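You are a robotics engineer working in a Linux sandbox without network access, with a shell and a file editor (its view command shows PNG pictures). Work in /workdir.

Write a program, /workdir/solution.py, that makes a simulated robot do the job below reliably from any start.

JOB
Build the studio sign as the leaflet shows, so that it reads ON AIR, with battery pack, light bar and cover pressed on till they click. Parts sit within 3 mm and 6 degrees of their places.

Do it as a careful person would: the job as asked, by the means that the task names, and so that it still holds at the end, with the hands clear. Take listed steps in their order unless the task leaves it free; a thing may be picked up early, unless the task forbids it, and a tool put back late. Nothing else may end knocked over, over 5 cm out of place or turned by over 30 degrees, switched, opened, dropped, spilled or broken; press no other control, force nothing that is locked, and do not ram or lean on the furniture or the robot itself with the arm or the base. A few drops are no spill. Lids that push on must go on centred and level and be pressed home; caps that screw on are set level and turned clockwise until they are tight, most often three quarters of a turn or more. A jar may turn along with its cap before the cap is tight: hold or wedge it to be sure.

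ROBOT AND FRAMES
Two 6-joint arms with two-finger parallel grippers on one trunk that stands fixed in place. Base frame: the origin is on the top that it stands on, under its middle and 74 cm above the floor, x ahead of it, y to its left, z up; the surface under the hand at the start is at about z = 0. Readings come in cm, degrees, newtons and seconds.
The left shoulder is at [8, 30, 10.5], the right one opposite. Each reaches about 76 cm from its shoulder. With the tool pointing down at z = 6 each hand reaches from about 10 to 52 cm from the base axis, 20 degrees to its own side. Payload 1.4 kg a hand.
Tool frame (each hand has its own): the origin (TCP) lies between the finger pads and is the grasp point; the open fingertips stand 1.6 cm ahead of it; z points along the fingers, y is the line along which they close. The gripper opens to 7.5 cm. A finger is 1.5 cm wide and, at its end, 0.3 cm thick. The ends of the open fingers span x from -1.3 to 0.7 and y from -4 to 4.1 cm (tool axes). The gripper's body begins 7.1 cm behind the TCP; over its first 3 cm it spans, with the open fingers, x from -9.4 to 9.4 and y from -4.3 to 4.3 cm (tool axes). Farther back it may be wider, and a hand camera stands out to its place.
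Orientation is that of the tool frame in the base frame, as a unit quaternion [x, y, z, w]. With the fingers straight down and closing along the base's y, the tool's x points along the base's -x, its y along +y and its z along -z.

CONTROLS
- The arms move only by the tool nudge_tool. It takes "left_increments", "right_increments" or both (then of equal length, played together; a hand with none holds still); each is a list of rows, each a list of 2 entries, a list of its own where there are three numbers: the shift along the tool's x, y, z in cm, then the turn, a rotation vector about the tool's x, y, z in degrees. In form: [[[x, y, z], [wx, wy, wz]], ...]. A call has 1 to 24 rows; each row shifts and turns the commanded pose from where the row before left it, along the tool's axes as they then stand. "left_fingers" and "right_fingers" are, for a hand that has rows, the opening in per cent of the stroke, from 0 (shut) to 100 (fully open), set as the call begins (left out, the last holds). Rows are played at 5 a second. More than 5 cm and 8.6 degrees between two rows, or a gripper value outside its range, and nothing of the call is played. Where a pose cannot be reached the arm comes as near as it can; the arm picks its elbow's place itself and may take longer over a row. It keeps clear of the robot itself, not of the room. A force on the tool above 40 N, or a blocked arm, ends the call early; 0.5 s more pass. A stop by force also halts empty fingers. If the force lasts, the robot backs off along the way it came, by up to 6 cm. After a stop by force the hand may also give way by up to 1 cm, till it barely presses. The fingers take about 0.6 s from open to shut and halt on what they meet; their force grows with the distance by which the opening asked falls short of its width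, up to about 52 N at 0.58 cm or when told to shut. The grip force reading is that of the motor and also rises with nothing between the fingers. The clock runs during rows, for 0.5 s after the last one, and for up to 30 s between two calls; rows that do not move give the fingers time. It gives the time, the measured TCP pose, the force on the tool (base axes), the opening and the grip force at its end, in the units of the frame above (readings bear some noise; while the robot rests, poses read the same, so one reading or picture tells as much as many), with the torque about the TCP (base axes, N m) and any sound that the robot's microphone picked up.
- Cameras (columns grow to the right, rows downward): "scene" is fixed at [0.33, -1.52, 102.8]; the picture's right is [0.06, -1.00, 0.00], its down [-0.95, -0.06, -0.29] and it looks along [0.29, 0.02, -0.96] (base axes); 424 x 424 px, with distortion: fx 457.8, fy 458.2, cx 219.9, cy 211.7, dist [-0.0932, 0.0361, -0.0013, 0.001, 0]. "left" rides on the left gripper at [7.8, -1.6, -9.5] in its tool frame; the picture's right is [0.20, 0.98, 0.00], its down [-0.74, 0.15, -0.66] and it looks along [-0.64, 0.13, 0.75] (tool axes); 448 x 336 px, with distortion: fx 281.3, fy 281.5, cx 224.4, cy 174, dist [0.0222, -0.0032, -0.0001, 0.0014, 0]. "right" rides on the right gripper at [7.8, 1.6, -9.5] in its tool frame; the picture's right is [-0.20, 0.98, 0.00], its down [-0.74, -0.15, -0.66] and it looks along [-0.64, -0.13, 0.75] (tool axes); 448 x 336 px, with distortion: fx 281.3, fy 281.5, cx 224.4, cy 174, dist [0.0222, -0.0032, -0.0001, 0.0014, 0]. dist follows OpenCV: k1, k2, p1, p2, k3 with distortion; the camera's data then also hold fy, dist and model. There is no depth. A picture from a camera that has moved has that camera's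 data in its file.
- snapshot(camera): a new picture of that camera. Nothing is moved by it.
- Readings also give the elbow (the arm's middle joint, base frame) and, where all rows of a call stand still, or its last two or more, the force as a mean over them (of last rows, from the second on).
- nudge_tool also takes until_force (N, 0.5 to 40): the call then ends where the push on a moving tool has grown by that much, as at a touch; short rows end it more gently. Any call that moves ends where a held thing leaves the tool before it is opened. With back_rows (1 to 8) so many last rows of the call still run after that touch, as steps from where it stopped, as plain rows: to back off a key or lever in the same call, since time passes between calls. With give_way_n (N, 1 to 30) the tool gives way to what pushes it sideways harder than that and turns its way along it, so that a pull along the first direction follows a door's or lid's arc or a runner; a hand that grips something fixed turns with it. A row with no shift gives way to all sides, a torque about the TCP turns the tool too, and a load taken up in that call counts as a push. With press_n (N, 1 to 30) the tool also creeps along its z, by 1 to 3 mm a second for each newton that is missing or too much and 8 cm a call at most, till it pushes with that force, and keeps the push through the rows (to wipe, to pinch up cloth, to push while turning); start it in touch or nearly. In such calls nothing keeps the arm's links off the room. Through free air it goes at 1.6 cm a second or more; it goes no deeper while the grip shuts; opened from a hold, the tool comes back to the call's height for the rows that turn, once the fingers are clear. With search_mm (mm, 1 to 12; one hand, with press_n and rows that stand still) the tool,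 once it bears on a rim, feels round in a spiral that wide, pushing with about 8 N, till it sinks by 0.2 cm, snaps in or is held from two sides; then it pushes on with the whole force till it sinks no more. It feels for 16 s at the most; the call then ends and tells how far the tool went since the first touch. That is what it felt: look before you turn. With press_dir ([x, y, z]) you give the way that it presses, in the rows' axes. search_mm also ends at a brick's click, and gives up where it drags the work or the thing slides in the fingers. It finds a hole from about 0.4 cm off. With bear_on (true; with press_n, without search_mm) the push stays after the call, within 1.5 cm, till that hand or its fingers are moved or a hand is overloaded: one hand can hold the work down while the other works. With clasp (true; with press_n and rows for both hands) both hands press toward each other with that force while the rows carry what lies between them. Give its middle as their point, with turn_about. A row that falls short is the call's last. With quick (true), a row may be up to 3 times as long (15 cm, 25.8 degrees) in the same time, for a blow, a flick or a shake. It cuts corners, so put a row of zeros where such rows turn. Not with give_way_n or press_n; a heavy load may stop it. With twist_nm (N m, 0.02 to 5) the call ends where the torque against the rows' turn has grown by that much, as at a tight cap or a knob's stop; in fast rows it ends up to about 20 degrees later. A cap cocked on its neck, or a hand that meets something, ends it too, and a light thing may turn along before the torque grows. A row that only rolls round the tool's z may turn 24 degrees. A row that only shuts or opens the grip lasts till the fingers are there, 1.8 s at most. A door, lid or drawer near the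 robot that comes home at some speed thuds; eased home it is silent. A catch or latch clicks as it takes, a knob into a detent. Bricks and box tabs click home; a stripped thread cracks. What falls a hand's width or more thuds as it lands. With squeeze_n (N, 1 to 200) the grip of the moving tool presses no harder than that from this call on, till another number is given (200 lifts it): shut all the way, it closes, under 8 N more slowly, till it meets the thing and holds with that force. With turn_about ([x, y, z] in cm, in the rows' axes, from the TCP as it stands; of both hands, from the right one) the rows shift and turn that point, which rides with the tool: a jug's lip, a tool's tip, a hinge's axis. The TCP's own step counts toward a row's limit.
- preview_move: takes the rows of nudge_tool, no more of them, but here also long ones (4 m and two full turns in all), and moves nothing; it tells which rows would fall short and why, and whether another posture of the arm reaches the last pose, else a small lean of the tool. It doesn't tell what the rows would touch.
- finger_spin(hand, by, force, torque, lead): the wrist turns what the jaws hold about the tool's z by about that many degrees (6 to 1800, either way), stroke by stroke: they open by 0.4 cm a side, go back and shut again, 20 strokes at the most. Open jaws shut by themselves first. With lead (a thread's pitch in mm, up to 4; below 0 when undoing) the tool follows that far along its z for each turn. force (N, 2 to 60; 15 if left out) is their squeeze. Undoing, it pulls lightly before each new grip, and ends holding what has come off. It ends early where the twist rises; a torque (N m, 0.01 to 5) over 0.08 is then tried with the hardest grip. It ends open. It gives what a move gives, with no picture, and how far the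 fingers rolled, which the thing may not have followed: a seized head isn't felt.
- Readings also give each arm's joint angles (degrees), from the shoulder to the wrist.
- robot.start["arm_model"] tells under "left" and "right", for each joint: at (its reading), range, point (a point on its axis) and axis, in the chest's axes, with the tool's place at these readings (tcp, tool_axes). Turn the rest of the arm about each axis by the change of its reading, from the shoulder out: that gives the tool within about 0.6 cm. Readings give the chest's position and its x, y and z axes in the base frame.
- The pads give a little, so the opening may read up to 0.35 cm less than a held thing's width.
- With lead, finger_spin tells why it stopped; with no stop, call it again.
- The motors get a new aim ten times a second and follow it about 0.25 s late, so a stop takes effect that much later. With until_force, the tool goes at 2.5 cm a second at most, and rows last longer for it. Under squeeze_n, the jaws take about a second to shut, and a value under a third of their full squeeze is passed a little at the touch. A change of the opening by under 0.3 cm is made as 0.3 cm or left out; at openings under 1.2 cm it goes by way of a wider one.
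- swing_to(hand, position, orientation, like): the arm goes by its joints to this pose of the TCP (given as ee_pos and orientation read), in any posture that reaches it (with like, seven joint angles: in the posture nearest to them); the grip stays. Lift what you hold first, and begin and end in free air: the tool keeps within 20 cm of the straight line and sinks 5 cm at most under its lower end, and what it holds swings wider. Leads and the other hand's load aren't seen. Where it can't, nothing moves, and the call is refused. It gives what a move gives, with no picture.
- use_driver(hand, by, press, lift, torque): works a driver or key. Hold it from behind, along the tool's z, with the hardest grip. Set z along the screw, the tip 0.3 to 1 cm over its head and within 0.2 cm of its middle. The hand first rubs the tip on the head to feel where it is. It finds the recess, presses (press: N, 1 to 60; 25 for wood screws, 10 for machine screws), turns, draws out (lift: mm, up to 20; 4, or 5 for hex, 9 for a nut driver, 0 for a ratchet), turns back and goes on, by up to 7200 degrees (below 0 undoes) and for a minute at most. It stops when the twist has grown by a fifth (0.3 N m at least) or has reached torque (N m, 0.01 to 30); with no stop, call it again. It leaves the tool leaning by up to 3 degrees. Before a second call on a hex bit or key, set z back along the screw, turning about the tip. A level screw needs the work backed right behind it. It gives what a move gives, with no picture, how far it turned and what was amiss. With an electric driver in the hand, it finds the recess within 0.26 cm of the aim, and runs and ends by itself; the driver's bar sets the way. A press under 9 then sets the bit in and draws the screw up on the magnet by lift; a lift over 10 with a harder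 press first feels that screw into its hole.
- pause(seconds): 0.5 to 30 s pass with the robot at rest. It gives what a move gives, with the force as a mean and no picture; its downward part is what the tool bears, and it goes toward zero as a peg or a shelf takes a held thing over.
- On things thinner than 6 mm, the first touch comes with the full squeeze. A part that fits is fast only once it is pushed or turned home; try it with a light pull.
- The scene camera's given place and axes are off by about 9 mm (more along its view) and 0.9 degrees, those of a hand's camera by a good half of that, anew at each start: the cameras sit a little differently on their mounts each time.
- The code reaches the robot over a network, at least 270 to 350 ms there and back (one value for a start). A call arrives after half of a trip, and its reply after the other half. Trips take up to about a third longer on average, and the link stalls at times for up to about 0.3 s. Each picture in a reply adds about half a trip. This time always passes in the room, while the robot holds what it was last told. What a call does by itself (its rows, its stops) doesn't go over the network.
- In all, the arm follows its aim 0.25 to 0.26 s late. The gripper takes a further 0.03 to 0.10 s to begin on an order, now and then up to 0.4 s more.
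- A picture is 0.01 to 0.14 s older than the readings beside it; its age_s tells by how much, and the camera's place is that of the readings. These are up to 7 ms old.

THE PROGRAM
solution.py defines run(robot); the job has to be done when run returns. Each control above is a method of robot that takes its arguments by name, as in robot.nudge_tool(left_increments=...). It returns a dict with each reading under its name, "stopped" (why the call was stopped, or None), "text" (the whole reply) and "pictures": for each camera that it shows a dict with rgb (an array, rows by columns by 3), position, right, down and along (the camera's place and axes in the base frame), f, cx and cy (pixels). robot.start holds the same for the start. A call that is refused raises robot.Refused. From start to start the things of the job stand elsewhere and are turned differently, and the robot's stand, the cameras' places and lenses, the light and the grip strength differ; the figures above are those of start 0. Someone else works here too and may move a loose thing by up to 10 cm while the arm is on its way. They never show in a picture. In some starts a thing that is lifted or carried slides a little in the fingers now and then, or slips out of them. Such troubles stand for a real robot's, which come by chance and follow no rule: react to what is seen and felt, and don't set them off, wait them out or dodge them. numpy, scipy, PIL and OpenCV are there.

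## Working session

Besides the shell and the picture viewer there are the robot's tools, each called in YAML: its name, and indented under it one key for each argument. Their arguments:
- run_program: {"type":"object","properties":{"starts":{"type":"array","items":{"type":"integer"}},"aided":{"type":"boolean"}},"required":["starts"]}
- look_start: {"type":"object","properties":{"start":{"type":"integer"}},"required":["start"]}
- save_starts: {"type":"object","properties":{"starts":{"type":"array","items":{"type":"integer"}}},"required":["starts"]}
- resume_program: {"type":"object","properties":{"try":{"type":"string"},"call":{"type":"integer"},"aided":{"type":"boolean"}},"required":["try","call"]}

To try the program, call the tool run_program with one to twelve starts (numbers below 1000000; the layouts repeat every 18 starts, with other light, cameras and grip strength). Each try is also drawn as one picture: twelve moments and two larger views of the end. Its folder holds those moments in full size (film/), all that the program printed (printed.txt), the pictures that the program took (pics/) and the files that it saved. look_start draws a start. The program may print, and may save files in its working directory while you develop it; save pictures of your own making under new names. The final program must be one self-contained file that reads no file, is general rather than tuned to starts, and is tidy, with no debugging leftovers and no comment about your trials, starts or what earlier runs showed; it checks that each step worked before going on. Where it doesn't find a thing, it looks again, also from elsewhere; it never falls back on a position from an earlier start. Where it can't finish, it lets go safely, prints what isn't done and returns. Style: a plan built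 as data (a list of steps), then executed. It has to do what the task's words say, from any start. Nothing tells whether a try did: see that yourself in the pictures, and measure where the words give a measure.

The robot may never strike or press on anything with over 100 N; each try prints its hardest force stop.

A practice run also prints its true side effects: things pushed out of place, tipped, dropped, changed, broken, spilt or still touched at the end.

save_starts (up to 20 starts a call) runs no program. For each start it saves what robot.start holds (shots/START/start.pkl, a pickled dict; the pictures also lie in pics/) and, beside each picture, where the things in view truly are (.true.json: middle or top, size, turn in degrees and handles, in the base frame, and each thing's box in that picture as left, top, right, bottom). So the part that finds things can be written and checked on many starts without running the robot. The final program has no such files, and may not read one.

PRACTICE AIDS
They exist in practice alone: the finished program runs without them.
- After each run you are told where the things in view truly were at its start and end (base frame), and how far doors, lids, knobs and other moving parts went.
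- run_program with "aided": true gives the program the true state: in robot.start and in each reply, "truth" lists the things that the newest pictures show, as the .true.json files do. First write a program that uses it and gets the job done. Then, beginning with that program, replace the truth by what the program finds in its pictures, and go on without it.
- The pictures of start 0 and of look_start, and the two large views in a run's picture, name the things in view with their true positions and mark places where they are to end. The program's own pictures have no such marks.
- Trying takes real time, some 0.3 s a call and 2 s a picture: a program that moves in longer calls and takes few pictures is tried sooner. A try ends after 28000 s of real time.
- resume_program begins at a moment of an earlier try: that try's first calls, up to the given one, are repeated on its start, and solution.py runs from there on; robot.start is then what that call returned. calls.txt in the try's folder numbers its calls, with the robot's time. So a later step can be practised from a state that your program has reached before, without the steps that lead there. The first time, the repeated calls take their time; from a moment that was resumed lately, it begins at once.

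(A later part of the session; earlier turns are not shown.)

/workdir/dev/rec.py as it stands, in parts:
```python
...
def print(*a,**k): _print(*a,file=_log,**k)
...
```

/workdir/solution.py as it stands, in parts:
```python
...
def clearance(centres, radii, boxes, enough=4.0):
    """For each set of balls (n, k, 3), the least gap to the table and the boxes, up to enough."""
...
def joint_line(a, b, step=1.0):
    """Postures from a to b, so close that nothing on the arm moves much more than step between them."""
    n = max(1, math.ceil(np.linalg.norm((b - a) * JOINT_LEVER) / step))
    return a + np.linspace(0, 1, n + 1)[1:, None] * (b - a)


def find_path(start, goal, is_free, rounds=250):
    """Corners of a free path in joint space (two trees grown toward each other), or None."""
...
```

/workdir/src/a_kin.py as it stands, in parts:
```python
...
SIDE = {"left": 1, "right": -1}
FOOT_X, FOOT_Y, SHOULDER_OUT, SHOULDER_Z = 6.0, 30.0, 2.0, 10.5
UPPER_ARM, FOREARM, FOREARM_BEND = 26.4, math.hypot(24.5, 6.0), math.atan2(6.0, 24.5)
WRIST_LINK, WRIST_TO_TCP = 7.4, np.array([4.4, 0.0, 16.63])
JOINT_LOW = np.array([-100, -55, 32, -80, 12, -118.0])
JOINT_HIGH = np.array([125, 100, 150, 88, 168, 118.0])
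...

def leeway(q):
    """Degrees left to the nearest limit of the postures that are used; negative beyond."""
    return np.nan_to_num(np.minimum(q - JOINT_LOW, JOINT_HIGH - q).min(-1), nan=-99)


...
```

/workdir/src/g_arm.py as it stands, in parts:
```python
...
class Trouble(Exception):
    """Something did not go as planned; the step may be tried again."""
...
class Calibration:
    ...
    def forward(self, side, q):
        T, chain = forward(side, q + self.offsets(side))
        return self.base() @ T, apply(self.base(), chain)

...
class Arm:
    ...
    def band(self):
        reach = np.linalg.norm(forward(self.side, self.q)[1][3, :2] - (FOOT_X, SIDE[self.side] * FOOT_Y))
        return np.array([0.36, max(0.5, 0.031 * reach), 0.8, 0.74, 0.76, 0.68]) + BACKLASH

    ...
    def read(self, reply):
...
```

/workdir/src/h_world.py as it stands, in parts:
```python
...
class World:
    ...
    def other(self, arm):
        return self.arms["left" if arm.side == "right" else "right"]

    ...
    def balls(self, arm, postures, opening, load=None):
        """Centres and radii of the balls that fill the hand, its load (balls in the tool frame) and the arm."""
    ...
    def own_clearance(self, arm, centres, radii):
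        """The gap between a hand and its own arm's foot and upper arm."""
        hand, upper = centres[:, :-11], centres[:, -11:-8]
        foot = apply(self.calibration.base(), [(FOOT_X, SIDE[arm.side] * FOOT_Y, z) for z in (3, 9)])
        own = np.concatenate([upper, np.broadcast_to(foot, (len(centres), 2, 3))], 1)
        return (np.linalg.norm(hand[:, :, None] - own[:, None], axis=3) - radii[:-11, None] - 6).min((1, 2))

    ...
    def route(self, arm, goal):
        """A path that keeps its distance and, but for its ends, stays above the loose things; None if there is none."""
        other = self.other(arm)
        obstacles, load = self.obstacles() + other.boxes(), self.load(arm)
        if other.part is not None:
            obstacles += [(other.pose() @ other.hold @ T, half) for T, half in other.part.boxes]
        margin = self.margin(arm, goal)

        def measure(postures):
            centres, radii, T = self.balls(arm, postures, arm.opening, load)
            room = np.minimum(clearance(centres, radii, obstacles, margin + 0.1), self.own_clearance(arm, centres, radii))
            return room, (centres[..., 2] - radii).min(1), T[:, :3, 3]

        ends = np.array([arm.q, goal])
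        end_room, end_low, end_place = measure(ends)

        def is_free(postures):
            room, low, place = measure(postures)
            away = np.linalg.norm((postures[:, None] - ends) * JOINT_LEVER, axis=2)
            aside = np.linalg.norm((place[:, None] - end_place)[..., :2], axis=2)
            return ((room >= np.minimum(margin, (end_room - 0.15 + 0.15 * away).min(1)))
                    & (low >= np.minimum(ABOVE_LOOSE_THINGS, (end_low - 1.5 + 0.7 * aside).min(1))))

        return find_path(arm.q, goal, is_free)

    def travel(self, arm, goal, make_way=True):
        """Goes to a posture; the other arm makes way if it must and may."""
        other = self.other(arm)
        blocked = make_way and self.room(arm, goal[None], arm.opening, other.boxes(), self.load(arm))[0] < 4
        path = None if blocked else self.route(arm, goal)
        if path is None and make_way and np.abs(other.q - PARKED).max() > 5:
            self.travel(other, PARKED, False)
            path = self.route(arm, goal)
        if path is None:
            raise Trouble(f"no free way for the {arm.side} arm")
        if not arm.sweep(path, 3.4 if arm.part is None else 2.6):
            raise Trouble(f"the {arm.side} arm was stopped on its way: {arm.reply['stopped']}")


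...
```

```bash
cd /workdir && for f in rec aid e7 mock common sv lay; do echo "#### $f"; cat dev/$f.py; done; cat dev/mockall.sh
```

```text
#### rec

# ---- development only
import pickle,time,sys
np.set_printoptions(precision=2,suppress=True,linewidth=200)
_n=[0]
_View_init=View.__init__
def _init(self,picture):
    _View_init(self,picture);self.picture=picture
View.__init__=_init
def keep(view,tag,**more):
    d=dict(picture=view.picture,T=view.T,free=np.packbits(view.free),tag=tag,fit=getattr(view,'fit',0),**more)
    pickle.dump(d,open(f'v{_n[0]:03d}.pkl','wb'));_n[0]+=1
_log=open('log.txt','w',buffering=1);_print=print
def print(*a,**k): _print(*a,file=_log,**k)
class Counted:
    def __init__(s,robot,n=0): s.robot=robot;s.n=n;s.start=robot.start;s.Refused=robot.Refused;s.last=robot.start
    def __getattr__(s,k):
        f=getattr(s.robot,k)
        def g(**a):
            r=f(**a);s.n+=1;s.last=r
            if r.get('stopped') or 'ound' in r.get('text','') and k!='snapshot': print('    !',s.n,r.get('stopped'),[l for l in r['text'].split('\n') if 'ound' in l])
            return r
        return g
_look=Eyes.look
def _rec_look(self,arm):
    v=_look(self,arm)
    keep(v,'look',side=arm.side,call=getattr(self.robot,'n',0),parts={p.name:p.pose for p in self.world.standing()},held={a.part.name:a.pose()@a.hold for a in self.world.arms.values() if a.part})
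    return v
Eyes.look=_rec_look
def checkpoint(robot,w,e,tag,**more):
    d=dict(n=robot.n,cal=w.calibration.__dict__,scene=e.scene_pose,sur=w.surroundings,more=more,parts={p.name:(p.pose,p.seated) for p in w.parts.values()},
      arms={s:dict(mount=a.mount,q=a.q,lead=a.lead,heading=a.heading,hold=a.hold,opening=a.opening,part=a.part and a.part.name,grasp=a.grasp and a.grasp.__dict__) for s,a in w.arms.items()})
    pickle.dump(d,open(f'cp_{tag}.pkl','wb'));print('checkpoint',tag,robot.n)
def restore(robot,w,e,d):
    robot.n=d['n'];w.calibration.__dict__.update(d['cal']);e.scene_pose=d['scene'];w.surroundings=d['sur']
    for n,(P,s) in d['parts'].items(): w.parts[n].pose,w.parts[n].seated=P,s
    for s,x in d['arms'].items():
        a=w.arms[s];a.__dict__.update(x);a.part=w.parts.get(x['part'])
        if x['grasp']: a.grasp=Grasp.__new__(Grasp);a.grasp.__dict__.update(x['grasp'])
    return d['more']

_follow=Arm.follow;_moves=open('moves.txt','w',buffering=1)
def _rec_follow(self,postures,*a,**k):
    q0,h0,l0=self.q,self.heading,self.lead;r=_follow(self,postures,*a,**k);R=self.reply;s=self.side
    _moves.write(repr([self.robot.n if hasattr(self.robot,'n') else 0,s,len(postures),int(k.get('touching',0))]+[np.round(x,3).tolist() for x in (q0,postures[-1],self.q,h0,self.heading,l0,self.lead,R[s+'_force'],R[s+'_wrist_torque'])])+'\n');return r
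Arm.follow=_rec_follow
#### aid
NAMES={'battery pack':'battery pack','light bar':'light bar',**{'letter '+c:c.lower()+'-shaped letter' for c in 'ONRIA'},'red panel':'red panel','cover':'sign cover'}
def make_parts(): return [battery_pack(),light_bar()]+[letter(c) for c in 'ONRIA']+[red_panel(),sign_cover()]
def truth_poses(part,t,b):
    ce=np.array(t['centre'])-b
    if t['tilt']<45: Rs=[rot(Z,t['yaw']+k)@rot(X,s*t['tilt']) for k in(0,180) for s in ((1,-1) if t['tilt']>1 else (1,))]
    else: Rs=[rot(Z,t['yaw']+k)@rot(X,90+s*(t['tilt']-90))@rot(Z,m) for k in(0,180) for m in(0,180) for s in ((1,-1) if t['tilt']>92 else (1,))]
    return [pose(R,ce)@shift(-part.middle) for R in Rs]
def surroundings(y): return [box((-.2,y-21.2,0),(15,y+21.2,30),pose(rot(Y,27),(16,0,0))),box((36,-150,0),(50,150,100)),box((7.3,37,0),(18,120,7.5)),box((14,52,0),(40,120,28)),box((-16,-62,0),(14,-38,15))]
TRUTH={}
def note_truth(r):
    for t in r.get('truth',[]): TRUTH[t['name']]=t
def aided_locate(self,part):
    w=self.world;note_truth(self.robot.snapshot(camera='scene'));b=np.array(TRUTH['blue work board']['centre'])*(1,1,0)
    P=truth_poses(part,TRUTH[NAMES[part.name]],b)
    if getattr(part,'known',0) and part.pose is not None:
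        T=min(P,key=lambda T:gap(T,part.pose)[1]);print('  locate: belief vs truth',untwist(part.pose@inv(T),T[:3,3]))
        if gap(T,part.pose)[0]<1: return
    part.pose=P[0];part.known=1
    if len(P)==2 and len(part.seats)==2: return
    n=P[0][:3,1] if abs(P[0][2,1])<.5 else P[0][:3,2]
    arm,q=self.vantage(list(w.arms.values()),apply(P[0],part.shape.corners),24 if 'bar' in part.name else 16,lambda s:8*(np.abs(s@n)-.7)**2*3,[part])
    w.travel(arm,q);v=self.look(arm)
    R=sorted((self.fit_part(part,T,[v],RESTING_SPREAD) for T in P),key=lambda r:-r[1]);print('  locate',part.name,np.array([r[1] for r in R]));part.pose=R[0][0]
Eyes.locate=aided_locate
def setup(robot,cp=None):
    robot=Counted(robot);w=World(robot);e=Eyes(robot,w);pl=Planner(w);h=Hands(w,e,pl)
    w.parts={p.name:p for p in make_parts()}
    if cp:
        more=restore(robot,w,e,cp);TRUTH.update(more['truth']);return robot,w,e,pl,h,more
    note_truth(robot.start)
    for arm in w.arms.values():
        arm.sweep([arm.q,np.array([0,12,70,84,90,0.]),np.array([0,-20,96,80,90,0.]),PARKED]);print('mount',e.calibrate_mount(arm))
    e.find_site();note_truth(robot.last);b=np.array(TRUTH['blue work board']['centre'])*(1,1,0)
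    w.surroundings=surroundings(TRUTH['studio sign leaflet']['centre'][1]-b[1] if 'studio sign leaflet' in TRUTH else 0)
    for p in w.parts.values():
        if NAMES[p.name] in TRUTH: p.pose=truth_poses(p,TRUTH[NAMES[p.name]],b)[0]
    pts=lattice((-11,-2),(-10,10),[3.2])
    for side,s in SIDE.items():
        arm=w.arms[side]
        for az,dist,dy in ((-60,34,0),(10,28,8)):
            d=rot(Z,az*s)@rot(Y,55)@X
            w.travel(arm,e.vantage([arm],pts+(0,dy*s,0),dist,lambda s:8*(1-s@d))[1]);print('cal',e.look(arm).fit)
    return robot,w,e,pl,h,{}
def truth_off(robot,part,T):
    note_truth(robot.last);t=TRUTH[NAMES[part.name]];b=np.array(TRUTH['blue work board']['centre'])*(1,1,0)
    return np.array(t['centre'])-b-apply(T,part.middle),t['yaw'],t['tilt']
#### e7
def observer_for(w,e,arm,part,seat):
    other=w.other(arm)
    if other.opening<7: other.fingers(STROKE)
    keep_clear=[b for h in (0,part.depth+3) for b in arm.boxes(arm.joints(shift(0,0,h)@seat@inv(arm.hold)))]
    pts=apply(shift(0,0,part.depth+.5)@seat,underside(part));long=part.shape.high[0]>5
    if long: pts=np.vstack([pts,(pts+pts.mean(0))/2])
    def dislike(s): return 10*(np.abs(s[:,0])-.75)**2+10*(s[:,2]+.55)**2
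    a,q=e.vantage([other],pts,24 if long else 15,dislike,[part],keep_clear)
    if a is None: print('no observer');return None
    w.travel(other,q,False);return other
def errors(arm,target):
    P=arm.pose()@arm.hold;return untwist(P@inv(target),target[:3,3])
def approach(robot,w,e,h,arm,part,seat):
    high=max(part.depth+2.5,7 if 'letter' in part.name else 0)
    w.travel(arm,arm.joints(shift(0,0,high)@seat@inv(arm.hold)))
    h0=arm.hold;v=e.look(arm);print('  staging',v.fit,e.measure_held(arm,[v],.3),untwist(arm.hold@inv(h0),h0[:3,3]))
    obs=observer_for(w,e,arm,part,seat)
    target=shift(0,0,part.depth+.6)@seat
    arm.slide(shift(0,0,.5)@target@inv(arm.hold))
    for k in range(3):
        r=arm.settle(target@inv(arm.hold),apply(arm.hold,underside(part)),.07,3)
        h0=arm.hold;V=[e.look(arm)]+([e.look(obs)] if obs else [])
        f1=e.measure_held(arm,V[:1],.15);h1=arm.hold;arm.hold=h0
        f=e.measure_held(arm,V,.15)
        print('  hover settle %.2f fits'%r,np.array([v.fit for v in V]+[f1,f]),'dhold',untwist(arm.hold@inv(h0),h0[:3,3]),'own only',untwist(h1@inv(arm.hold),h0[:3,3]),'err',errors(arm,target),'truth',truth_off(robot,part,arm.pose()@arm.hold))
        if np.abs(apply(arm.pose()@arm.hold,underside(part))-apply(target,underside(part)))[:,:2].max()<.08: break
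    return obs
def wrench_log(arm):
    r=arm.reply;s=arm.side;F=np.array(r[s+'_force']);M=np.array(r[s+'_wrist_torque']);J=joint_jacobian(s,arm.q)
    tau=np.degrees(J[:3].T@F/100)+J[3:].T@M
    print('    F',F,'lead',arm.lead,'tau',tau)
def insert(robot,w,e,h,arm,part,seat):
    for d in (part.depth-.3,0,-.6):
        arm.slide(shift(0,0,d)@seat@inv(arm.hold),.25,touching=True);print('  to %.1f'%d,errors(arm,seat));wrench_log(arm)
    if errors(arm,seat)[2]>part.depth-.3:
        r=arm.nudge([STILL]*2,press_n=10,search_mm=3,press_dir=(arm.pose()[:3,:3].T@-Z).tolist());print('  search',r['text'][-400:],errors(arm,seat));wrench_log(arm)
    elif part.clicks:
        for d in (-1.2,-2,-3,-4):
            arm.slide(shift(0,0,d)@seat@inv(arm.hold),.5,touching=True);print('  to %.1f'%d,errors(arm,seat));wrench_log(arm)
            if 'click' in arm.reply['text']: break
    arm.follow([arm.q],touching=True);wrench_log(arm)
    h.let_go(arm);v=e.look(arm);print('  result',truth_off(robot,part,seat))
def run(robot):
    robot,w,e,pl,h,more=setup(robot)
    for name in w.parts:
        part=w.parts[name];print('==',name)
        try:
            arm,seat=h.bring(part)
            obs=approach(robot,w,e,h,arm,part,seat)
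            checkpoint(robot,w,e,name.split()[-1],truth=TRUTH,seat=seat,side=arm.side,name=name)
            insert(robot,w,e,h,arm,part,seat)
        except Trouble as x:
            print('TROUBLE',x);return
#### mock
"""kinematic stand-in: python3 dev/mock.py starts..."""
import sys,os,time,pickle,traceback;sys.path.insert(0,'/workdir/dev')
from lay import things
os.makedirs('/tmp/mock%d'%os.getpid(),exist_ok=True);os.chdir('/tmp/mock%d'%os.getpid())
exec(open('/workdir/solution.py').read())
VERB=os.environ.get('V')
def print(*a,**k):
    if VERB or str(a[0]).startswith('TROUBLE') or 'no observer' in str(a[0]): _print(*a,**k)
keep=lambda *a,**k:None
Arm.band=lambda s:np.zeros(6);BACKLASH=np.zeros(6)
class Mock:
    class Refused(Exception): pass
    def __init__(s,n):
        s.start=pickle.load(open(f'/workdir/shots/{n}/start.pkl','rb'));s.truth=list(things(n).values());s.start['truth']=s.truth
        s.T={h:forward(h,np.delete(s.start[h+'_joint angles'],2))[0] for h in SIDE};s.open={h:7.5 for h in SIDE};s.t=0;s.pics=0;s.calls=0;s.width=0
    def reply(s):
        r=dict(t=round(s.t),stopped=None,text='click',truth=s.truth)
        for h,T in s.T.items():
            q=inverse(h,T);assert leeway(q)>-4,(h,q)
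            r.update({h+'_joint angles':np.insert(q,2,0),h+'_ee_pos':T[:3,3],h+'_orientation':Rotation.from_matrix(T[:3,:3]).as_quat(),h+'_opening':s.open[h],h+'_force':[0,0,0],h+'_wrist_torque':[0,0,0],h+'_finger_force':0})
        return r
    def nudge_tool(s,**k):
        s.calls+=1
        for h in SIDE:
            rows=k.get(h+'_increments',[]);assert len(rows)<=24;s.t+=.2*len(rows)+.45
            for a,b in rows: assert np.linalg.norm(a)<=5 and np.linalg.norm(b)<=8.6;s.T[h]=s.T[h]@pose(from_rotvec(b),a)
            if h+'_fingers' in k: s.open[h]=k[h+'_fingers']*.075 or s.width
        return s.reply()
    def snapshot(s,camera): s.pics+=1;s.t+=.3;return dict(truth=s.truth)
class V0: fit=1
def look(self,arm):
    self.robot.snapshot(camera=arm.side);c=self.world.calibration;c.learn(arm.side,arm.q,arm.pose()[:3,3],np.eye(6)*100,np.zeros(6));return V0()
Eyes.look=look;Eyes.calibrate_mount=lambda s,a:1;Eyes.fit_part=lambda s,p,T,v,c:(T,1)
def find_site(s): s.world.calibration.stand=shift(-np.array(TRUTH['blue work board']['centre'])*(1,1,0))
Eyes.find_site=find_site
_close=Hands.close_on
def close_on(s,arm,part,grasp,place): M.width=grasp.width;return _close(s,arm,part,grasp,place)
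Hands.close_on=close_on
def locate(s,part):
    if part.pose is None: raise Trouble('unknown '+part.name)
    if not hasattr(part,'known'):
        P=truth_poses(part,TRUTH[NAMES[part.name]],np.array(TRUTH['blue work board']['centre'])*(1,1,0));part.pose=P[RNG.integers(len(P))];part.known=1
Eyes.locate=locate
for n in sys.argv[1:]:
    n=int(n);RNG=np.random.default_rng(n);M=Mock(n%18);TRUTH.clear();t=time.time()
    try: run(M)
    except Exception: _print(traceback.format_exc()[-700:])
    _print('start',n,'t',round(M.t),'calls',M.calls,'pics',M.pics,'cpu',round(time.time()-t),flush=True)
#### common
import sys,time;sys.path.insert(0,'/workdir/dev')
from mont import *
import os
for f in sorted(os.listdir('/workdir/src')):
    if f[0] in os.environ.get('MODS','abcdefghijklmnopqrstuvwxyz'): exec(open(f'/workdir/src/{f}').read())
from scipy.optimize import least_squares
np.set_printoptions(precision=2,suppress=True,linewidth=200)
def overlay(v,items,s=2,box=None,col=(255,255,0),g=1.3):
    im=(255*np.clip(v.rgb/255,0,1)**(1/g)).astype(np.uint8);im[~v.free]//=2
    x0,y0,x1,y1=box or (0,0,*v.size)
    im=cv2.warpAffine(im,np.array([[s,0,-s*x0],[0,s,-s*y0]],float),(int((x1-x0)*s),int((y1-y0)*s)),flags=cv2.INTER_CUBIC)
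    for k,(sh,T) in enumerate(items):
        i=visible_edges(v,sh,T,[o for j,o in enumerate(items) if j!=k])
        for p in v.project(apply(T,sh.points[i])): cv2.circle(im,tuple(np.rint((p-(x0,y0))*s*4).astype(int)),3 if s<3 else 5,col,-1,cv2.LINE_AA,2)
    return im
def views(run):
    out=[]
    for f in sorted(glob.glob(f'/workdir/runs/{run}/v*.pkl')):
        d=pickle.load(open(f,'rb'));v=View(d['picture']);v.__dict__.update({k:x for k,x in d.items() if k!='free'})
        v.free=np.unpackbits(d['free'])[:v.size[0]*v.size[1]].reshape(v.size[::-1])>0;out.append(v)
    return out
RUNS=sorted(os.path.basename(d) for d in glob.glob('/workdir/runs/010*'))
#### sv
__name__='x';exec(open('/workdir/dev/plantest.py').read())
PARTS={p.name:p for p in make_parts()}
V=views(sys.argv[1]);sc=float(sys.argv[2]);cols=int(sys.argv[3]);ims=[]
for i in sys.argv[4:]:
    v=V[int(i)];it=[(SITE,np.eye(4))]+[(PARTS[n].shape,T) for n,T in {**getattr(v,'parts',{}),**getattr(v,'held',{})}.items()]
    im=overlay(v,it,sc);cv2.putText(im,f"{i} {getattr(v,'side','')} c{getattr(v,'call',0)} {v.fit:.2f}",(4,18),0,.6,(0,255,255),2);ims.append(im)
mont(ims,cols,'/workdir/v/m.png')
#### lay
import json,glob
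def things(s):
    out={}
    for c in('scene','left','right'):
        for t in json.load(open(f'/workdir/shots/{s}/pics/000_{c}.true.json'))['things']: out.setdefault(t['name'],t)
    return out
if __name__=='__main__':
  for s in range(18):
    T=things(s);b=T['blue work board']['centre']
    l=f'{s:2d} B{b[0]:.0f},{b[1]:.0f} '
    for n,k in[('O','o-shaped letter'),('N','n-shaped letter'),('A','a-shaped letter'),('I','i-shaped letter'),('R','r-shaped letter'),('bar','light bar'),('bat','battery pack')]:
        t=T.get(k)
        l+=f"{n}:?? " if not t else f"{n}({t['centre'][0]:.0f},{t['centre'][1]:.0f},{t['centre'][2]:.1f} y{t['yaw']:.0f} t{t['tilt']}) "
    for k in('red panel','sign cover'):
        t=T.get(k); l+= '?' if not t else f"[{t['centre'][0]-b[0]:.1f},{t['centre'][1]-b[1]:.1f} y{t['yaw']:.0f} t{t['tilt']}]"
    print(l)
cd /workdir; export OMP_NUM_THREADS=1 OPENBLAS_NUM_THREADS=1; B=${1:-0}
python3 dev/mock.py $(seq $B $((B+8))) > /tmp/a.txt 2>&1 & python3 dev/mock.py $(seq $((B+9)) $((B+17))) > /tmp/b.txt 2>&1; wait; cat /tmp/a.txt /tmp/b.txt
```

View /workdir/start0/pics/000_scene.png

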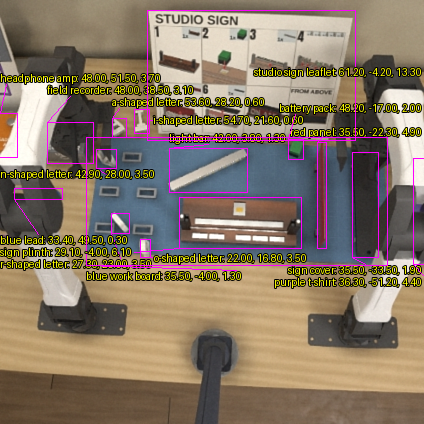

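```bash
cd /workdir && python3 dev/lay.py; cat dev/plantest.py; ls runs | tail -20; cat src/*.py dev/rec.py dev/aid.py dev/e7.py > solution.py; time sh dev/mockall.sh
```

```text
 0 B36,-4 O(22,17,3.5 y-174 t0) N(43,28,3.5 y75 t0) A(54,28,0.6 y126 t91) I(55,22,0.6 y104 t91) R(27,23,3.5 y-134 t0) bar(42,4,1.3 y-61 t90) bat(48,-17,2.0 y-110 t0) [0.0,-18.3 y0 t3][0.0,-29.5 y0 t0]
 1 B36,-4 O(20,12,2.9 y88 t0) N(54,29,0.6 y114 t91) A(50,21,3.5 y132 t0) I(44,28,3.5 y130 t0) R(27,35,0.6 y146 t91) bar(40,0,1.7 y-90 t0) bat(45,3,2.0 y155 t0) [0.0,-18.3 y0 t3][0.0,-29.5 y0 t0]
 2 B36,-4 O(29,13,3.5 y90 t0) N(36,18,3.5 y-90 t0) A(40,24,3.5 y177 t0) I(39,38,1.4 y-88 t98) R(31,26,3.5 y41 t0) bar(42,5,1.3 y63 t90) bat(35,-27,2.0 y91 t0) [0.0,-18.3 y0 t3][0.0,-29.5 y0 t0]
 3 B36,-4 O(17,16,2.9 y151 t0) N(49,29,3.5 y85 t0) A(40,22,3.5 y131 t0) I(34,35,0.6 y-154 t91) R(17,25,0.6 y77 t91) bar(46,8,1.3 y-83 t90) bat(44,-7,2.0 y-116 t0) [0.0,-18.3 y0 t3][0.0,-29.5 y0 t0]
 4 B36,-14 O(18,-6,0.6 y136 t91) N(50,20,3.5 y-39 t0) A(40,10,3.5 y175 t0) I(45,8,3.5 y-85 t0) R(21,11,3.5 y46 t0) bar(42,-20,1.3 y108 t90) bat(43,-8,2.0 y10 t0) [0.0,-18.3 y0 t3][0.0,-29.5 y0 t0]
 5 B36,-4 O(14,15,2.9 y-79 t0) N(36,18,3.5 y-90 t0) A(48,29,3.5 y-61 t0) I(39,18,3.5 y77 t0) R(31,26,3.5 y77 t0) bar(40,0,1.7 y-90 t0) bat(46,6,2.0 y175 t0) [0.0,-18.3 y0 t3][0.0,-29.5 y0 t0]
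 6 B36,-24 O(32,-6,3.5 y153 t0) N(41,4,3.5 y-99 t0) A(48,3,3.5 y33 t0) I(36,7,3.5 y-90 t0) R(12,6,2.9 y94 t0) bar(45,-17,1.3 y110 t90) bat(43,-37,2.0 y78 t0) [0.0,-18.3 y0 t3][0.0,-29.5 y0 t0]
 7 B36,-9 O(18,-4,2.9 y-59 t0) N(36,13,3.5 y-90 t0) A(53,21,0.6 y-137 t91) I(39,21,3.5 y7 t0) R(18,14,2.9 y-144 t0) bar(43,-4,1.3 y-102 t90) bat(46,-18,2.0 y166 t0) [0.0,-18.3 y0 t3][0.0,-29.5 y0 t0]
 8 B36,-24 O(17,-15,2.9 y64 t0) N(41,-1,3.5 y158 t0) A(43,7,3.5 y135 t0) I(50,8,3.5 y78 t0) R(8,5,2.9 y-160 t0) bar(44,-18,1.3 y100 t90) bat(47,-31,2.0 y-8 t0) [0.0,-18.3 y0 t3][0.0,-29.5 y0 t0]
 9 B36,-4 O(18,3,2.9 y101 t0) N(36,18,3.5 y-90 t0) A(55,26,1.1 y-3 t106) I(39,25,3.5 y-62 t0) R(18,16,0.9 y147 t94) bar(43,3,1.3 y77 t90) bat(44,-13,2.0 y-64 t0) [0.0,-18.3 y0 t3][0.0,-29.5 y0 t0]
10 B36,-9 O(31,8,3.5 y38 t0) N(44,22,3.5 y-25 t0) A(56,22,0.6 y84 t91) I(49,24,3.5 y-68 t0) R(18,24,2.9 y-83 t0) bar(41,-1,1.3 y69 t90) bat(49,-17,2.0 y-1 t0) [0.0,-18.3 y0 t3][0.0,-29.5 y0 t0]
11 B36,-24 O(29,-6,3.5 y-147 t0) N(50,10,3.5 y9 t0) A(40,2,3.5 y45 t0) I(50,4,3.5 y-128 t0) R(13,5,2.9 y-36 t0) bar(40,-28,1.3 y-101 t90) bat(46,-25,2.0 y-81 t0) [0.0,-18.3 y0 t3][0.0,-29.5 y0 t0]
12 B36,6 O(24,23,3.5 y42 t0) N(53,33,0.6 y-76 t91) A(44,40,3.5 y162 t0) I(40,28,3.5 y-40 t0) R(14,46,2.9 y130 t0) bar(45,1,1.3 y98 t90) bat(37,-17,2.0 y-138 t0) [0.0,-18.3 y0 t3][0.0,-29.5 y0 t0]
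13 B36,-4 O(31,19,3.5 y38 t0) N(48,29,3.5 y148 t0) A(47,22,3.5 y59 t0) I(39,30,3.5 y-55 t0) R(26,34,2.9 y144 t0) bar(46,-0,1.3 y-90 t90) bat:?? [0.0,-18.3 y0 t3][0.0,-29.5 y0 t0]
14 B30,-9 O(13,-6,0.9 y-42 t94) N(49,20,0.6 y-113 t91) A(44,15,3.5 y-167 t0) I(32,30,0.6 y23 t91) R(25,23,3.5 y-153 t0) bar(39,3,1.3 y109 t90) bat(42,-12,2.0 y146 t0) [0.0,-18.3 y0 t3][0.0,-29.5 y0 t0]
15 B30,-9 O(18,12,3.5 y-15 t0) N(49,23,0.6 y106 t91) A(34,30,0.6 y180 t91) I(36,17,3.5 y-3 t0) R(25,16,3.5 y82 t0) bar(42,-12,1.3 y-92 t90) bat(35,-10,2.0 y-145 t0) [0.0,-18.3 y0 t3][0.0,-29.5 y0 t0]
16 B36,-4 O(23,13,3.5 y149 t0) N(40,29,3.5 y-129 t0) A(46,18,3.5 y81 t0) I(36,22,3.5 y25 t0) R:?? bar(46,3,1.3 y81 t90) bat(43,-12,2.0 y-132 t0) [0.0,-18.3 y0 t3][0.0,-29.5 y0 t0]
17 B30,-9 O(24,9,3.5 y-9 t0) N(41,20,3.5 y167 t0) A(44,15,3.5 y25 t0) I(30,19,3.5 y2 t0) R(7,14,2.9 y161 t0) bar(36,-7,1.3 y96 t90) bat(42,2,2.0 y-99 t0) [0.0,-18.3 y0 t3][0.0,-29.5 y0 t0]
exec(open('/workdir/dev/common.py').read())
from lay import things
NAMES={'battery pack':'battery pack','light bar':'light bar',**{'letter '+c:c.lower()+'-shaped letter' for c in 'ONRIA'},'red panel':'red panel','cover':'sign cover'}
def make_parts(): return [battery_pack(),light_bar()]+[letter(c) for c in 'ONRIA']+[red_panel(),sign_cover()]
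def truth_poses(part,t,b):
    ce=np.array(t['centre'])-b
    if t['tilt']<45: Rs=[rot(Z,t['yaw']+k) for k in(0,180)]
    else: Rs=[rot(Z,t['yaw']+k)@rot(X,90+s*(t['tilt']-90))@rot(Z,m) for k in(0,180) for m in(0,180) for s in ((1,-1) if t['tilt']>92 else (1,))]
    return [pose(R,ce)@shift(-part.middle) for R in Rs]
def surroundings(y): return [box((-.2,y-21.5,0),(15,y+21.5,30),pose(rot(Y,27),(16,0,0))),box((36,-150,0),(50,150,100)),box((7.3,37,0),(18,120,7.5)),box((14,52,0),(40,120,28)),box((-16,-62,0),(14,-37,15))]
if __name__=='__main__':
  class R: pass
  for s in map(int,sys.argv[1:]):
    r=R();r.start=pickle.load(open(f'/workdir/shots/{s}/start.pkl','rb'));w=World(r);tr=things(s);b=np.array(tr['blue work board']['centre'])*(1,1,0)
    w.calibration.stand=shift(-b);w.surroundings=surroundings(tr['studio sign leaflet']['centre'][1]-b[1] if 'studio sign leaflet' in tr else 0)
    for p in make_parts():
        if NAMES[p.name] in tr: P=truth_poses(p,tr[NAMES[p.name]],b);p.pose=P[np.random.default_rng(s).integers(len(P))];w.parts[p.name]=p
    pl=Planner(w);line=f'{s}: '
    for p in w.parts.values():
        t=time.time();line+=p.name.split()[-1]+'['
        try:
            holds=pl.picks(p,p.pose)
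            for k in range(5):
                m=pl.next_move(p,holds);line+=f"{m.arm.side[0]}{m.grasp.width:.1f}{m.move[:3]}{m.cost:.0f} "
                if m.move=='seat': break
                if m.move=='set down': p.pose=m.place;holds=pl.picks(p,p.pose)
                else: holds=[Option(0,m.taker.arm,m.taker.grasp)]
        except Trouble as x: line+=f'FAIL({len(holds)}) '
        p.pose=p.seats[0];line+=f'{time.time()-t:.0f}s] '
    print(line,flush=True)
007_start1
008_start0
008_start1
009_start4
010_start1
010_start12
010_start14
010_start15
010_start2
010_start3
010_start8
010_start9
011_start3
011_start4
012_start3
012_start4
013_start1
013_start14
013_start3
013_start6
start 0 t 587 calls 226 pics 57 cpu 11
>", line 1676, in bring
  File "<string>", line 1606, in pick_up
  File "<string>", line 1154, in travel
  File "<string>", line 1158, in travel
  File "<string>", line 1019, in sweep
  File "<string>", line 1730, in _rec_follow
  File "<string>", line 1005, in follow
  File "<string>", line 993, in command
  File "<string>", line 980, in nudge
  File "<string>", line 1706, in g
  File "/workdir/dev/mock.py", line 28, in nudge_tool
    return s.reply()
           ~~~~~~~^^
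  File "/workdir/dev/mock.py", line 19, in reply
    q=inverse(h,T);assert leeway(q)>-4,(h,q)
                          ^^^^^^^^^^^^
AssertionError: ('right', array([-168.51,  -11.7 ,   77.34,  215.87,   59.96, -168.88]))

start 1 t 173 calls 67 pics 19 cpu 6
TROUBLE no free way for the left arm
start 2 t 183 calls 66 pics 17 cpu 5
start 3 t 563 calls 220 pics 57 cpu 13
TROUBLE no free way for the right arm
start 4 t 329 calls 125 pics 31 cpu 8
start 5 t 531 calls 199 pics 51 cpu 13
Traceback (most recent call last):
  File "/workdir/dev/mock.py", line 46, in <module>
    try: run(M)
         ~~~^^^
  File "<string>", line 1822, in run
  File "<string>", line 1774, in setup
  File "<string>", line 1157, in travel
Trouble: no free way for the left arm

start 6 t 18 calls 4 pics 1 cpu 0
TROUBLE no free way for the right arm
start 7 t 206 calls 79 pics 22 cpu 6
Traceback (most recent call last):
  File "/workdir/dev/mock.py", line 46, in <module>
    try: run(M)
         ~~~^^^
  File "<string>", line 1822, in run
  File "<string>", line 1774, in setup
  File "<string>", line 1157, in travel
Trouble: no free way for the left arm

start 8 t 18 calls 4 pics 1 cpu 0
start 9 t 584 calls 222 pics 57 cpu 15
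TROUBLE no free way for the right arm
start 10 t 277 calls 105 pics 27 cpu 7
Traceback (most recent call last):
  File "/workdir/dev/mock.py", line 46, in <module>
    try: run(M)
         ~~~^^^
  File "<string>", line 1822, in run
  File "<string>", line 1774, in setup
  File "<string>", line 1157, in travel
Trouble: no free way for the left arm

start 11 t 18 calls 4 pics 1 cpu 0
TROUBLE no free way for the right arm
start 12 t 50 calls 15 pics 5 cpu 1
TROUBLE unknown battery pack
start 13 t 36 calls 8 pics 4 cpu 0
ine 1827, in run
  File "<string>", line 1795, in approach
  File "<string>", line 1788, in observer_for
  File "<string>", line 1158, in travel
  File "<string>", line 1019, in sweep
  File "<string>", line 1730, in _rec_follow
  File "<string>", line 1005, in follow
  File "<string>", line 993, in command
  File "<string>", line 980, in nudge
  File "<string>", line 1706, in g
  File "/workdir/dev/mock.py", line 28, in nudge_tool
    return s.reply()
           ~~~~~~~^^
  File "/workdir/dev/mock.py", line 19, in reply
    q=inverse(h,T);assert leeway(q)>-4,(h,q)
                          ^^^^^^^^^^^^
AssertionError: ('right', array([-130.87,  -28.42,   92.27,  213.71,   49.  ,  164.14]))

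start 14 t 211 calls 77 pics 20 cpu 6
ine 1827, in run
  File "<string>", line 1795, in approach
  File "<string>", line 1788, in observer_for
  File "<string>", line 1158, in travel
  File "<string>", line 1019, in sweep
  File "<string>", line 1730, in _rec_follow
  File "<string>", line 1005, in follow
  File "<string>", line 993, in command
  File "<string>", line 980, in nudge
  File "<string>", line 1706, in g
  File "/workdir/dev/mock.py", line 28, in nudge_tool
    return s.reply()
           ~~~~~~~^^
  File "/workdir/dev/mock.py", line 19, in reply
    q=inverse(h,T);assert leeway(q)>-4,(h,q)
                          ^^^^^^^^^^^^
AssertionError: ('right', array([-142.63,   -4.16,   70.53,  200.52,   45.63, -157.55]))

start 15 t 399 calls 150 pics 37 cpu 10
TROUBLE no free way for the left arm
start 16 t 167 calls 64 pics 17 cpu 4
ine 1827, in run
  File "<string>", line 1795, in approach
  File "<string>", line 1788, in observer_for
  File "<string>", line 1158, in travel
  File "<string>", line 1019, in sweep
  File "<string>", line 1730, in _rec_follow
  File "<string>", line 1005, in follow
  File "<string>", line 993, in command
  File "<string>", line 980, in nudge
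  File "<string>", line 1706, in g
  File "/workdir/dev/mock.py", line 28, in nudge_tool
    return s.reply()
           ~~~~~~~^^
  File "/workdir/dev/mock.py", line 19, in reply
    q=inverse(h,T);assert leeway(q)>-4,(h,q)
                          ^^^^^^^^^^^^
AssertionError: ('right', array([-145.34,   -4.45,   70.97,  208.7 ,   53.82, -168.15]))

start 17 t 271 calls 99 pics 25 cpu 8
real	1m3.739s
user	1m53.883s
sys	0m0.337s
```

```bash
cd /workdir && python3 - <<'E'
import re
p='src/a_kin.py';s=open(p).read()
s=s.replace('''def leeway(q):
    """Degrees left to the nearest limit of the postures that are used; negative beyond."""
    return np.nan_to_num(np.minimum(q - JOINT_LOW, JOINT_HIGH - q).min(-1), nan=-99)
''','''def wrist_radius(q):
    """How far out from the first joint's axis the wrist is."""
    lift, forearm, pitch = np.radians(np.moveaxis(np.cumsum(q[..., 1:4], -1), -1, 0))
    return SHOULDER_OUT + UPPER_ARM * np.sin(lift) + FOREARM * np.sin(forearm - FOREARM_BEND) + WRIST_LINK * np.sin(pitch)


def leeway(q):
    """Degrees left to the nearest limit of the postures that are used; negative beyond."""
    return np.nan_to_num(np.minimum(np.minimum(q - JOINT_LOW, JOINT_HIGH - q).min(-1), 3 * (wrist_radius(q) - 9)), nan=-99)
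''')
open(p,'w').write(s)
p='src/g_arm.py';s=open(p).read()
s=s.replace("reach = np.linalg.norm(forward(self.side, self.q)[1][3, :2] - (FOOT_X, SIDE[self.side] * FOOT_Y))\n        return np.array([0.36, max(0.5, 0.031 * reach)","return np.array([0.36, max(0.5, 0.031 * wrist_radius(self.q))")
open(p,'w').write(s)
p='src/h_world.py';s=open(p).read()
s=s.replace("""            return ((room >= np.minimum(margin""","""            return ((leeway(postures) >= min(2, leeway(ends).min() - 1))
                    & (room >= np.minimum(margin""")
s=s.replace("        return find_path(arm.q, goal, is_free)","        self.dbg=(end_room,end_low,margin,ends,[int(np.argmin([clearance(*self.balls(arm,e[None],arm.opening,load)[:2],[b],9)[0] for b in obstacles])) for e in ends],len(obstacles))\n        return find_path(arm.q, goal, is_free)")
s=s.replace('''raise Trouble(f"no free way for the {arm.side} arm")''','''print('TROUBLE',self.dbg,other.q);raise Trouble(f"no free way for the {arm.side} arm")''')
open(p,'w').write(s)
E
cat > /tmp/t.py <<'E'
exec(open('/workdir/dev/common.py').read())
q=np.array([[20,10,80,50,90,0.],[-75.0, -15, 104, 76, 90, 0]]);print(wrist_radius(q),np.linalg.norm(forward('left',q)[1][:,3,:2]-(6,30),axis=1),forward('left',q)[0][:,:3,3])
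E
python3 /tmp/t.py; cat src/*.py dev/rec.py dev/aid.py dev/e7.py > solution.py; sh dev/mockall.sh | grep -v '^  '
```

```text
[35.84 21.47] [35.84 21.47] [[46.56 15.24 21.26]
 [11.57 50.79 18.08]]
start 0 t 587 calls 226 pics 57 cpu 13
TROUBLE (array([1.72, 1.72]), array([11.88, 10.15]), 1.6216671727790901, array([[-75.  , -15.  , 104.  ,  76.  ,  90.  ,  -0.  ],
TROUBLE no free way for the right arm
start 1 t 394 calls 149 pics 37 cpu 13
TROUBLE (array([1.53, 1.53]), array([11.6 ,  8.21]), 1.4302111167089664, array([[ 68.6 , -22.55, 124.66,  43.64, 100.09,  45.08],
TROUBLE no free way for the left arm
start 2 t 182 calls 66 pics 17 cpu 6
start 3 t 563 calls 220 pics 57 cpu 14
TROUBLE (array([1.73, 1.73]), array([11.88, 10.15]), 1.630907572667476, array([[-75.  , -15.  , 104.  ,  76.  ,  90.  ,   0.  ],
TROUBLE no free way for the right arm
start 4 t 279 calls 106 pics 27 cpu 9
TROUBLE (array([1.72, 1.72]), array([11.88, 10.15]), 1.6248056193752212, array([[-75.  , -15.  , 104.  ,  76.  ,  90.  ,  -0.  ],
TROUBLE no free way for the right arm
start 5 t 355 calls 133 pics 33 cpu 11
TROUBLE (array([3.93, 4.51]), array([11.88, 11.63]), 4.409714603665214, array([[-75.  , -15.  , 104.  ,  76.  ,  90.  ,   0.  ],
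Traceback (most recent call last):
Trouble: no free way for the left arm

start 6 t 18 calls 4 pics 1 cpu 0
TROUBLE (array([1.63, 1.63]), array([9.9 , 8.21]), 1.5297905046929796, array([[ 50.14, -48.24, 138.31,  48.4 ,  76.69,  48.61],
TROUBLE no free way for the right arm
start 7 t 206 calls 79 pics 22 cpu 6
TROUBLE (array([3.93, 4.51]), array([11.88, 11.63]), 4.409714603665214, array([[-75.  , -15.  , 104.  ,  76.  ,  90.  ,   0.  ],
Traceback (most recent call last):
Trouble: no free way for the left arm

start 8 t 18 calls 4 pics 1 cpu 0
TROUBLE (array([1.73, 1.73]), array([11.88, 10.15]), 1.6254801787648474, array([[-75.  , -15.  , 104.  ,  76.  ,  90.  ,  -0.  ],
TROUBLE no free way for the right arm
start 9 t 360 calls 136 pics 35 cpu 10
TROUBLE (array([1.66, 1.66]), array([11.1 ,  7.61]), 1.5557918189485953, array([[ 54.74, -31.9 , 118.6 ,  66.99,  85.56,  37.58],
TROUBLE no free way for the right arm
start 10 t 273 calls 102 pics 27 cpu 7
TROUBLE (array([3.93, 4.51]), array([11.88, 11.63]), 4.409714603665214, array([[-75.  , -15.  , 104.  ,  76.  ,  90.  ,  -0.  ],
Traceback (most recent call last):
Trouble: no free way for the left arm

start 11 t 18 calls 4 pics 1 cpu 0
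TROUBLE (array([1.64, 1.3 ]), array([12.1 ,  5.65]), 1.5358026441658637, array([[ 66.12,   0.44,  97.32,  70.71, 103.92,  49.71],
TROUBLE no free way for the right arm
start 12 t 50 calls 15 pics 5 cpu 1
TROUBLE unknown battery pack
start 13 t 36 calls 8 pics 4 cpu 1
TROUBLE (array([1.42, 1.74]), array([11.88, 10.11]), 1.6355748142982742, array([[-75.  , -15.  , 104.  ,  76.  ,  90.  ,  -0.  ],
TROUBLE no free way for the right arm
start 14 t 207 calls 76 pics 20 cpu 7
TROUBLE (array([1.42, 1.75]), array([11.88, 10.11]), 1.645804023389102, array([[-75.  , -15.  , 104.  ,  76.  ,  90.  ,  -0.  ],
TROUBLE no free way for the right arm
start 15 t 179 calls 66 pics 18 cpu 7
TROUBLE (array([1.51, 1.51]), array([11.85,  8.49]), 1.4129974882767449, array([[ 81.73, -15.69, 115.28,  51.26, 121.69,  43.29],
TROUBLE no free way for the left arm
start 16 t 167 calls 64 pics 17 cpu 5
TROUBLE (array([1.42, 1.74]), array([11.88, 10.11]), 1.6428194323491947, array([[-75.  , -15.  , 104.  ,  76.  ,  90.  ,   0.  ],
TROUBLE no free way for the right arm
start 17 t 187 calls 67 pics 18 cpu 7
```

```bash
cd /workdir && sed -i "s/print('TROUBLE',self.dbg,other.q)/print('TROUBLE',str(self.dbg).replace('\\\\n',''),other.q,make_way,arm.part and arm.part.name,leeway(self.dbg[3]))/" src/h_world.py && cat src/*.py dev/rec.py dev/aid.py dev/e7.py > solution.py; (python3 dev/mock.py 1 2 6 7 14 > /tmp/a.txt 2>&1 & python3 dev/mock.py 10 12 16 17 > /tmp/b.txt 2>&1; wait; cat /tmp/a.txt /tmp/b.txt | grep 'TROUBLE (')
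```

```text
TROUBLE (array([1.72, 1.72]), array([11.88, 10.15]), 1.6216671727790901, array([[-75.  , -15.  , 104.  ,  76.  ,  90.  ,  -0.  ],       [ 83.87, -32.28, 133.02,  60.22, 132.38,  83.69]]), [19, 33], 46) [ 63.38  34.8   54.68  77.05  83.34 -25.84] False None [12.   16.98]
TROUBLE (array([1.53, 1.53]), array([11.6 ,  8.21]), 1.4302111167089664, array([[ 68.6 , -22.55, 124.66,  43.64, 100.09,  45.08],       [ 22.82,  -7.35, 118.03,  56.71,  62.56, -64.09]]), [22, 27], 46) [-75. -15. 104.  76.  90.   0.] True letter O [25.34 31.29]
TROUBLE (array([3.93, 4.51]), array([11.88, 11.63]), 4.409714603665214, array([[-75.  , -15.  , 104.  ,  76.  ,  90.  ,   0.  ],       [ 47.79,  21.82,  70.51,  59.07,  60.2 ,  38.36]]), [0, 5], 46) [-75. -15. 104.  76.  90.   0.] True None [12.   28.93]
TROUBLE (array([1.63, 1.63]), array([9.9 , 8.21]), 1.5297905046929796, array([[ 50.14, -48.24, 138.31,  48.4 ,  76.69,  48.61],       [ 50.36,  37.49,  62.32,  56.23,  71.4 , -35.66]]), [23, 28], 46) [-75. -15. 104.  76.  90.   0.] True letter N [ 6.76 30.32]
TROUBLE (array([1.42, 1.74]), array([11.88, 10.11]), 1.6355748142982742, array([[-75.  , -15.  , 104.  ,  76.  ,  90.  ,  -0.  ],       [ 77.06, -45.72, 132.57,  58.12,  96.37,  39.64]]), [19, 33], 46) [ 67.41  23.24  72.95  83.81  90.   -22.59] False None [12.    7.44]
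TROUBLE (array([1.66, 1.66]), array([11.1 ,  7.61]), 1.5557918189485953, array([[ 54.74, -31.9 , 118.6 ,  66.99,  85.56,  37.58],       [ 74.02,  42.2 ,  56.32,  53.49,  78.74, -20.16]]), [0, 29], 46) [-75. -15. 104.  76.  90.  -0.] True letter R [19.33 24.32]
TROUBLE (array([1.64, 1.3 ]), array([12.1 ,  5.65]), 1.5358026441658637, array([[ 66.12,   0.44,  97.32,  70.71, 103.92,  49.71],       [ 16.57,  18.43,  95.07,  66.5 ,  90.  ,  64.57]]), [22, 32], 46) [-75. -15. 104.  76.  90.   0.] True battery pack [17.29 21.5 ]
TROUBLE (array([1.51, 1.51]), array([11.85,  8.49]), 1.4129974882767449, array([[ 81.73, -15.69, 115.28,  51.26, 121.69,  43.29],       [ 46.16, -15.05, 122.17,  58.38,  93.88,  14.66]]), [22, 27], 45) [-75. -15. 104.  76.  90.  -0.] True letter O [34.72 27.83]
TROUBLE (array([1.42, 1.74]), array([11.88, 10.11]), 1.6428194323491947, array([[-75.  , -15.  , 104.  ,  76.  ,  90.  ,   0.  ],       [ 77.06, -45.72, 132.57,  58.12,  96.37,  39.64]]), [19, 33], 46) [ 67.41  23.24  72.95  83.81  90.   -22.59] False None [12.    7.44]
```

```bash
cd /workdir && python3 - <<'E'
p='src/h_world.py';s=open(p).read()
s=s.replace("        return find_path(arm.q, goal, is_free)","""        P=find_path(arm.q, goal, is_free)
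        if P is None:
            L=joint_line(arm.q,goal,2);r,lo,_=measure(L);C,R,_=self.balls(arm,L,arm.opening,load)
            print('TROUBLE line',is_free(L).astype(int),r,lo,self.own_clearance(arm,C,R),sep='\\n')
        return P""")
open(p,'w').write(s)
E
cat src/*.py dev/rec.py dev/aid.py dev/e7.py > solution.py; (python3 dev/mock.py 2 6 > /tmp/a.txt 2>&1 & python3 dev/mock.py 12 14 > /tmp/b.txt 2>&1; wait; cat /tmp/a.txt /tmp/b.txt | grep -v '^  ')
```

```text
TROUBLE (array([1.53, 1.53]), array([11.6 ,  8.21]), 1.4302111167089664, array([[ 68.6 , -22.55, 124.66,  43.64, 100.09,  45.08],       [ 22.82,  -7.35, 118.03,  56.71,  62.56, -64.09]]), [22, 27], 46) [-75. -15. 104.  76.  90.   0.] True letter O [25.34 31.29]
TROUBLE no free way for the left arm
start 2 t 182 calls 66 pics 17 cpu 5
TROUBLE (array([3.93, 4.51]), array([11.88, 11.63]), 4.409714603665214, array([[-75.  , -15.  , 104.  ,  76.  ,  90.  ,   0.  ],       [ 47.79,  21.82,  70.51,  59.07,  60.2 ,  38.36]]), [0, 5], 46) [-75. -15. 104.  76.  90.   0.] True None [12.   28.93]
Traceback (most recent call last):
Trouble: no free way for the left arm

start 6 t 18 calls 4 pics 1 cpu 0
TROUBLE (array([1.64, 1.3 ]), array([12.1 ,  5.65]), 1.5358026441658637, array([[ 66.12,   0.44,  97.32,  70.71, 103.92,  49.71],       [ 16.57,  18.43,  95.07,  66.5 ,  90.  ,  64.57]]), [22, 32], 46) [-75. -15. 104.  76.  90.   0.] True battery pack [17.29 21.5 ]
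TROUBLE no free way for the right arm
start 12 t 50 calls 15 pics 5 cpu 1
TROUBLE line
[0 0 0 0 0 0 0 0 0 0 0 0 0 1 1 1 1 1 1 1 1 1 1 1 1 1 1 1 1 1 1 1 1 1 1 1 1 1 1 1 0 0 0 0 0 0 0 0 0 0 0 0 0 0 1 1]
[ 1.39  1.35  1.32  1.28  1.27  1.44  1.08  1.02  0.97  0.91  0.87  1.07  1.32  1.74  1.74  1.74  1.74  1.74  1.74  1.74  1.74  1.74  1.74  1.74  1.74  1.74  1.74  1.74  1.74  1.74  1.74  1.74  1.74
[11.86 11.84 11.82 11.81 11.79 11.77 11.75 11.73 11.7  11.68 11.66 11.64 11.61 11.59 11.56 11.54 11.51 11.49 11.46 11.43 11.41 11.38 11.35 11.32 11.29 11.26 11.23 11.19 11.16 11.13 11.1  11.06 11.03
 10.99 10.96 10.92 10.89 10.85 10.81 10.77 10.74 10.7  10.66 10.62 10.58 10.54 10.5  10.46 10.41 10.37 10.33 10.29 10.24 10.2  10.15 10.11]
[3.94 3.95 3.97 3.99 4.02 4.05 4.08 4.12 4.16 4.21 4.26 4.32 4.38 4.42 4.39 4.37 4.35 4.33 4.31 4.3  4.3  4.3  4.3  4.3  4.31 4.33 4.35 4.37 4.39 4.42 4.45 4.49 4.53 4.57 4.62 4.67 4.72 4.77 4.83
 4.9  4.96 5.03 5.1  5.17 5.25 5.33 5.41 5.49 5.57 5.66 5.75 5.84 5.94 6.03 6.13 6.23]
TROUBLE (array([1.42, 1.74]), array([11.88, 10.11]), 1.6355748142982742, array([[-75.  , -15.  , 104.  ,  76.  ,  90.  ,  -0.  ],       [ 77.06, -45.72, 132.57,  58.12,  96.37,  39.64]]), [19, 33], 46) [ 67.41  23.24  72.95  83.81  90.   -22.59] False None [12.    7.44]
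TROUBLE no free way for the right arm
start 14 t 207 calls 76 pics 20 cpu 7
```

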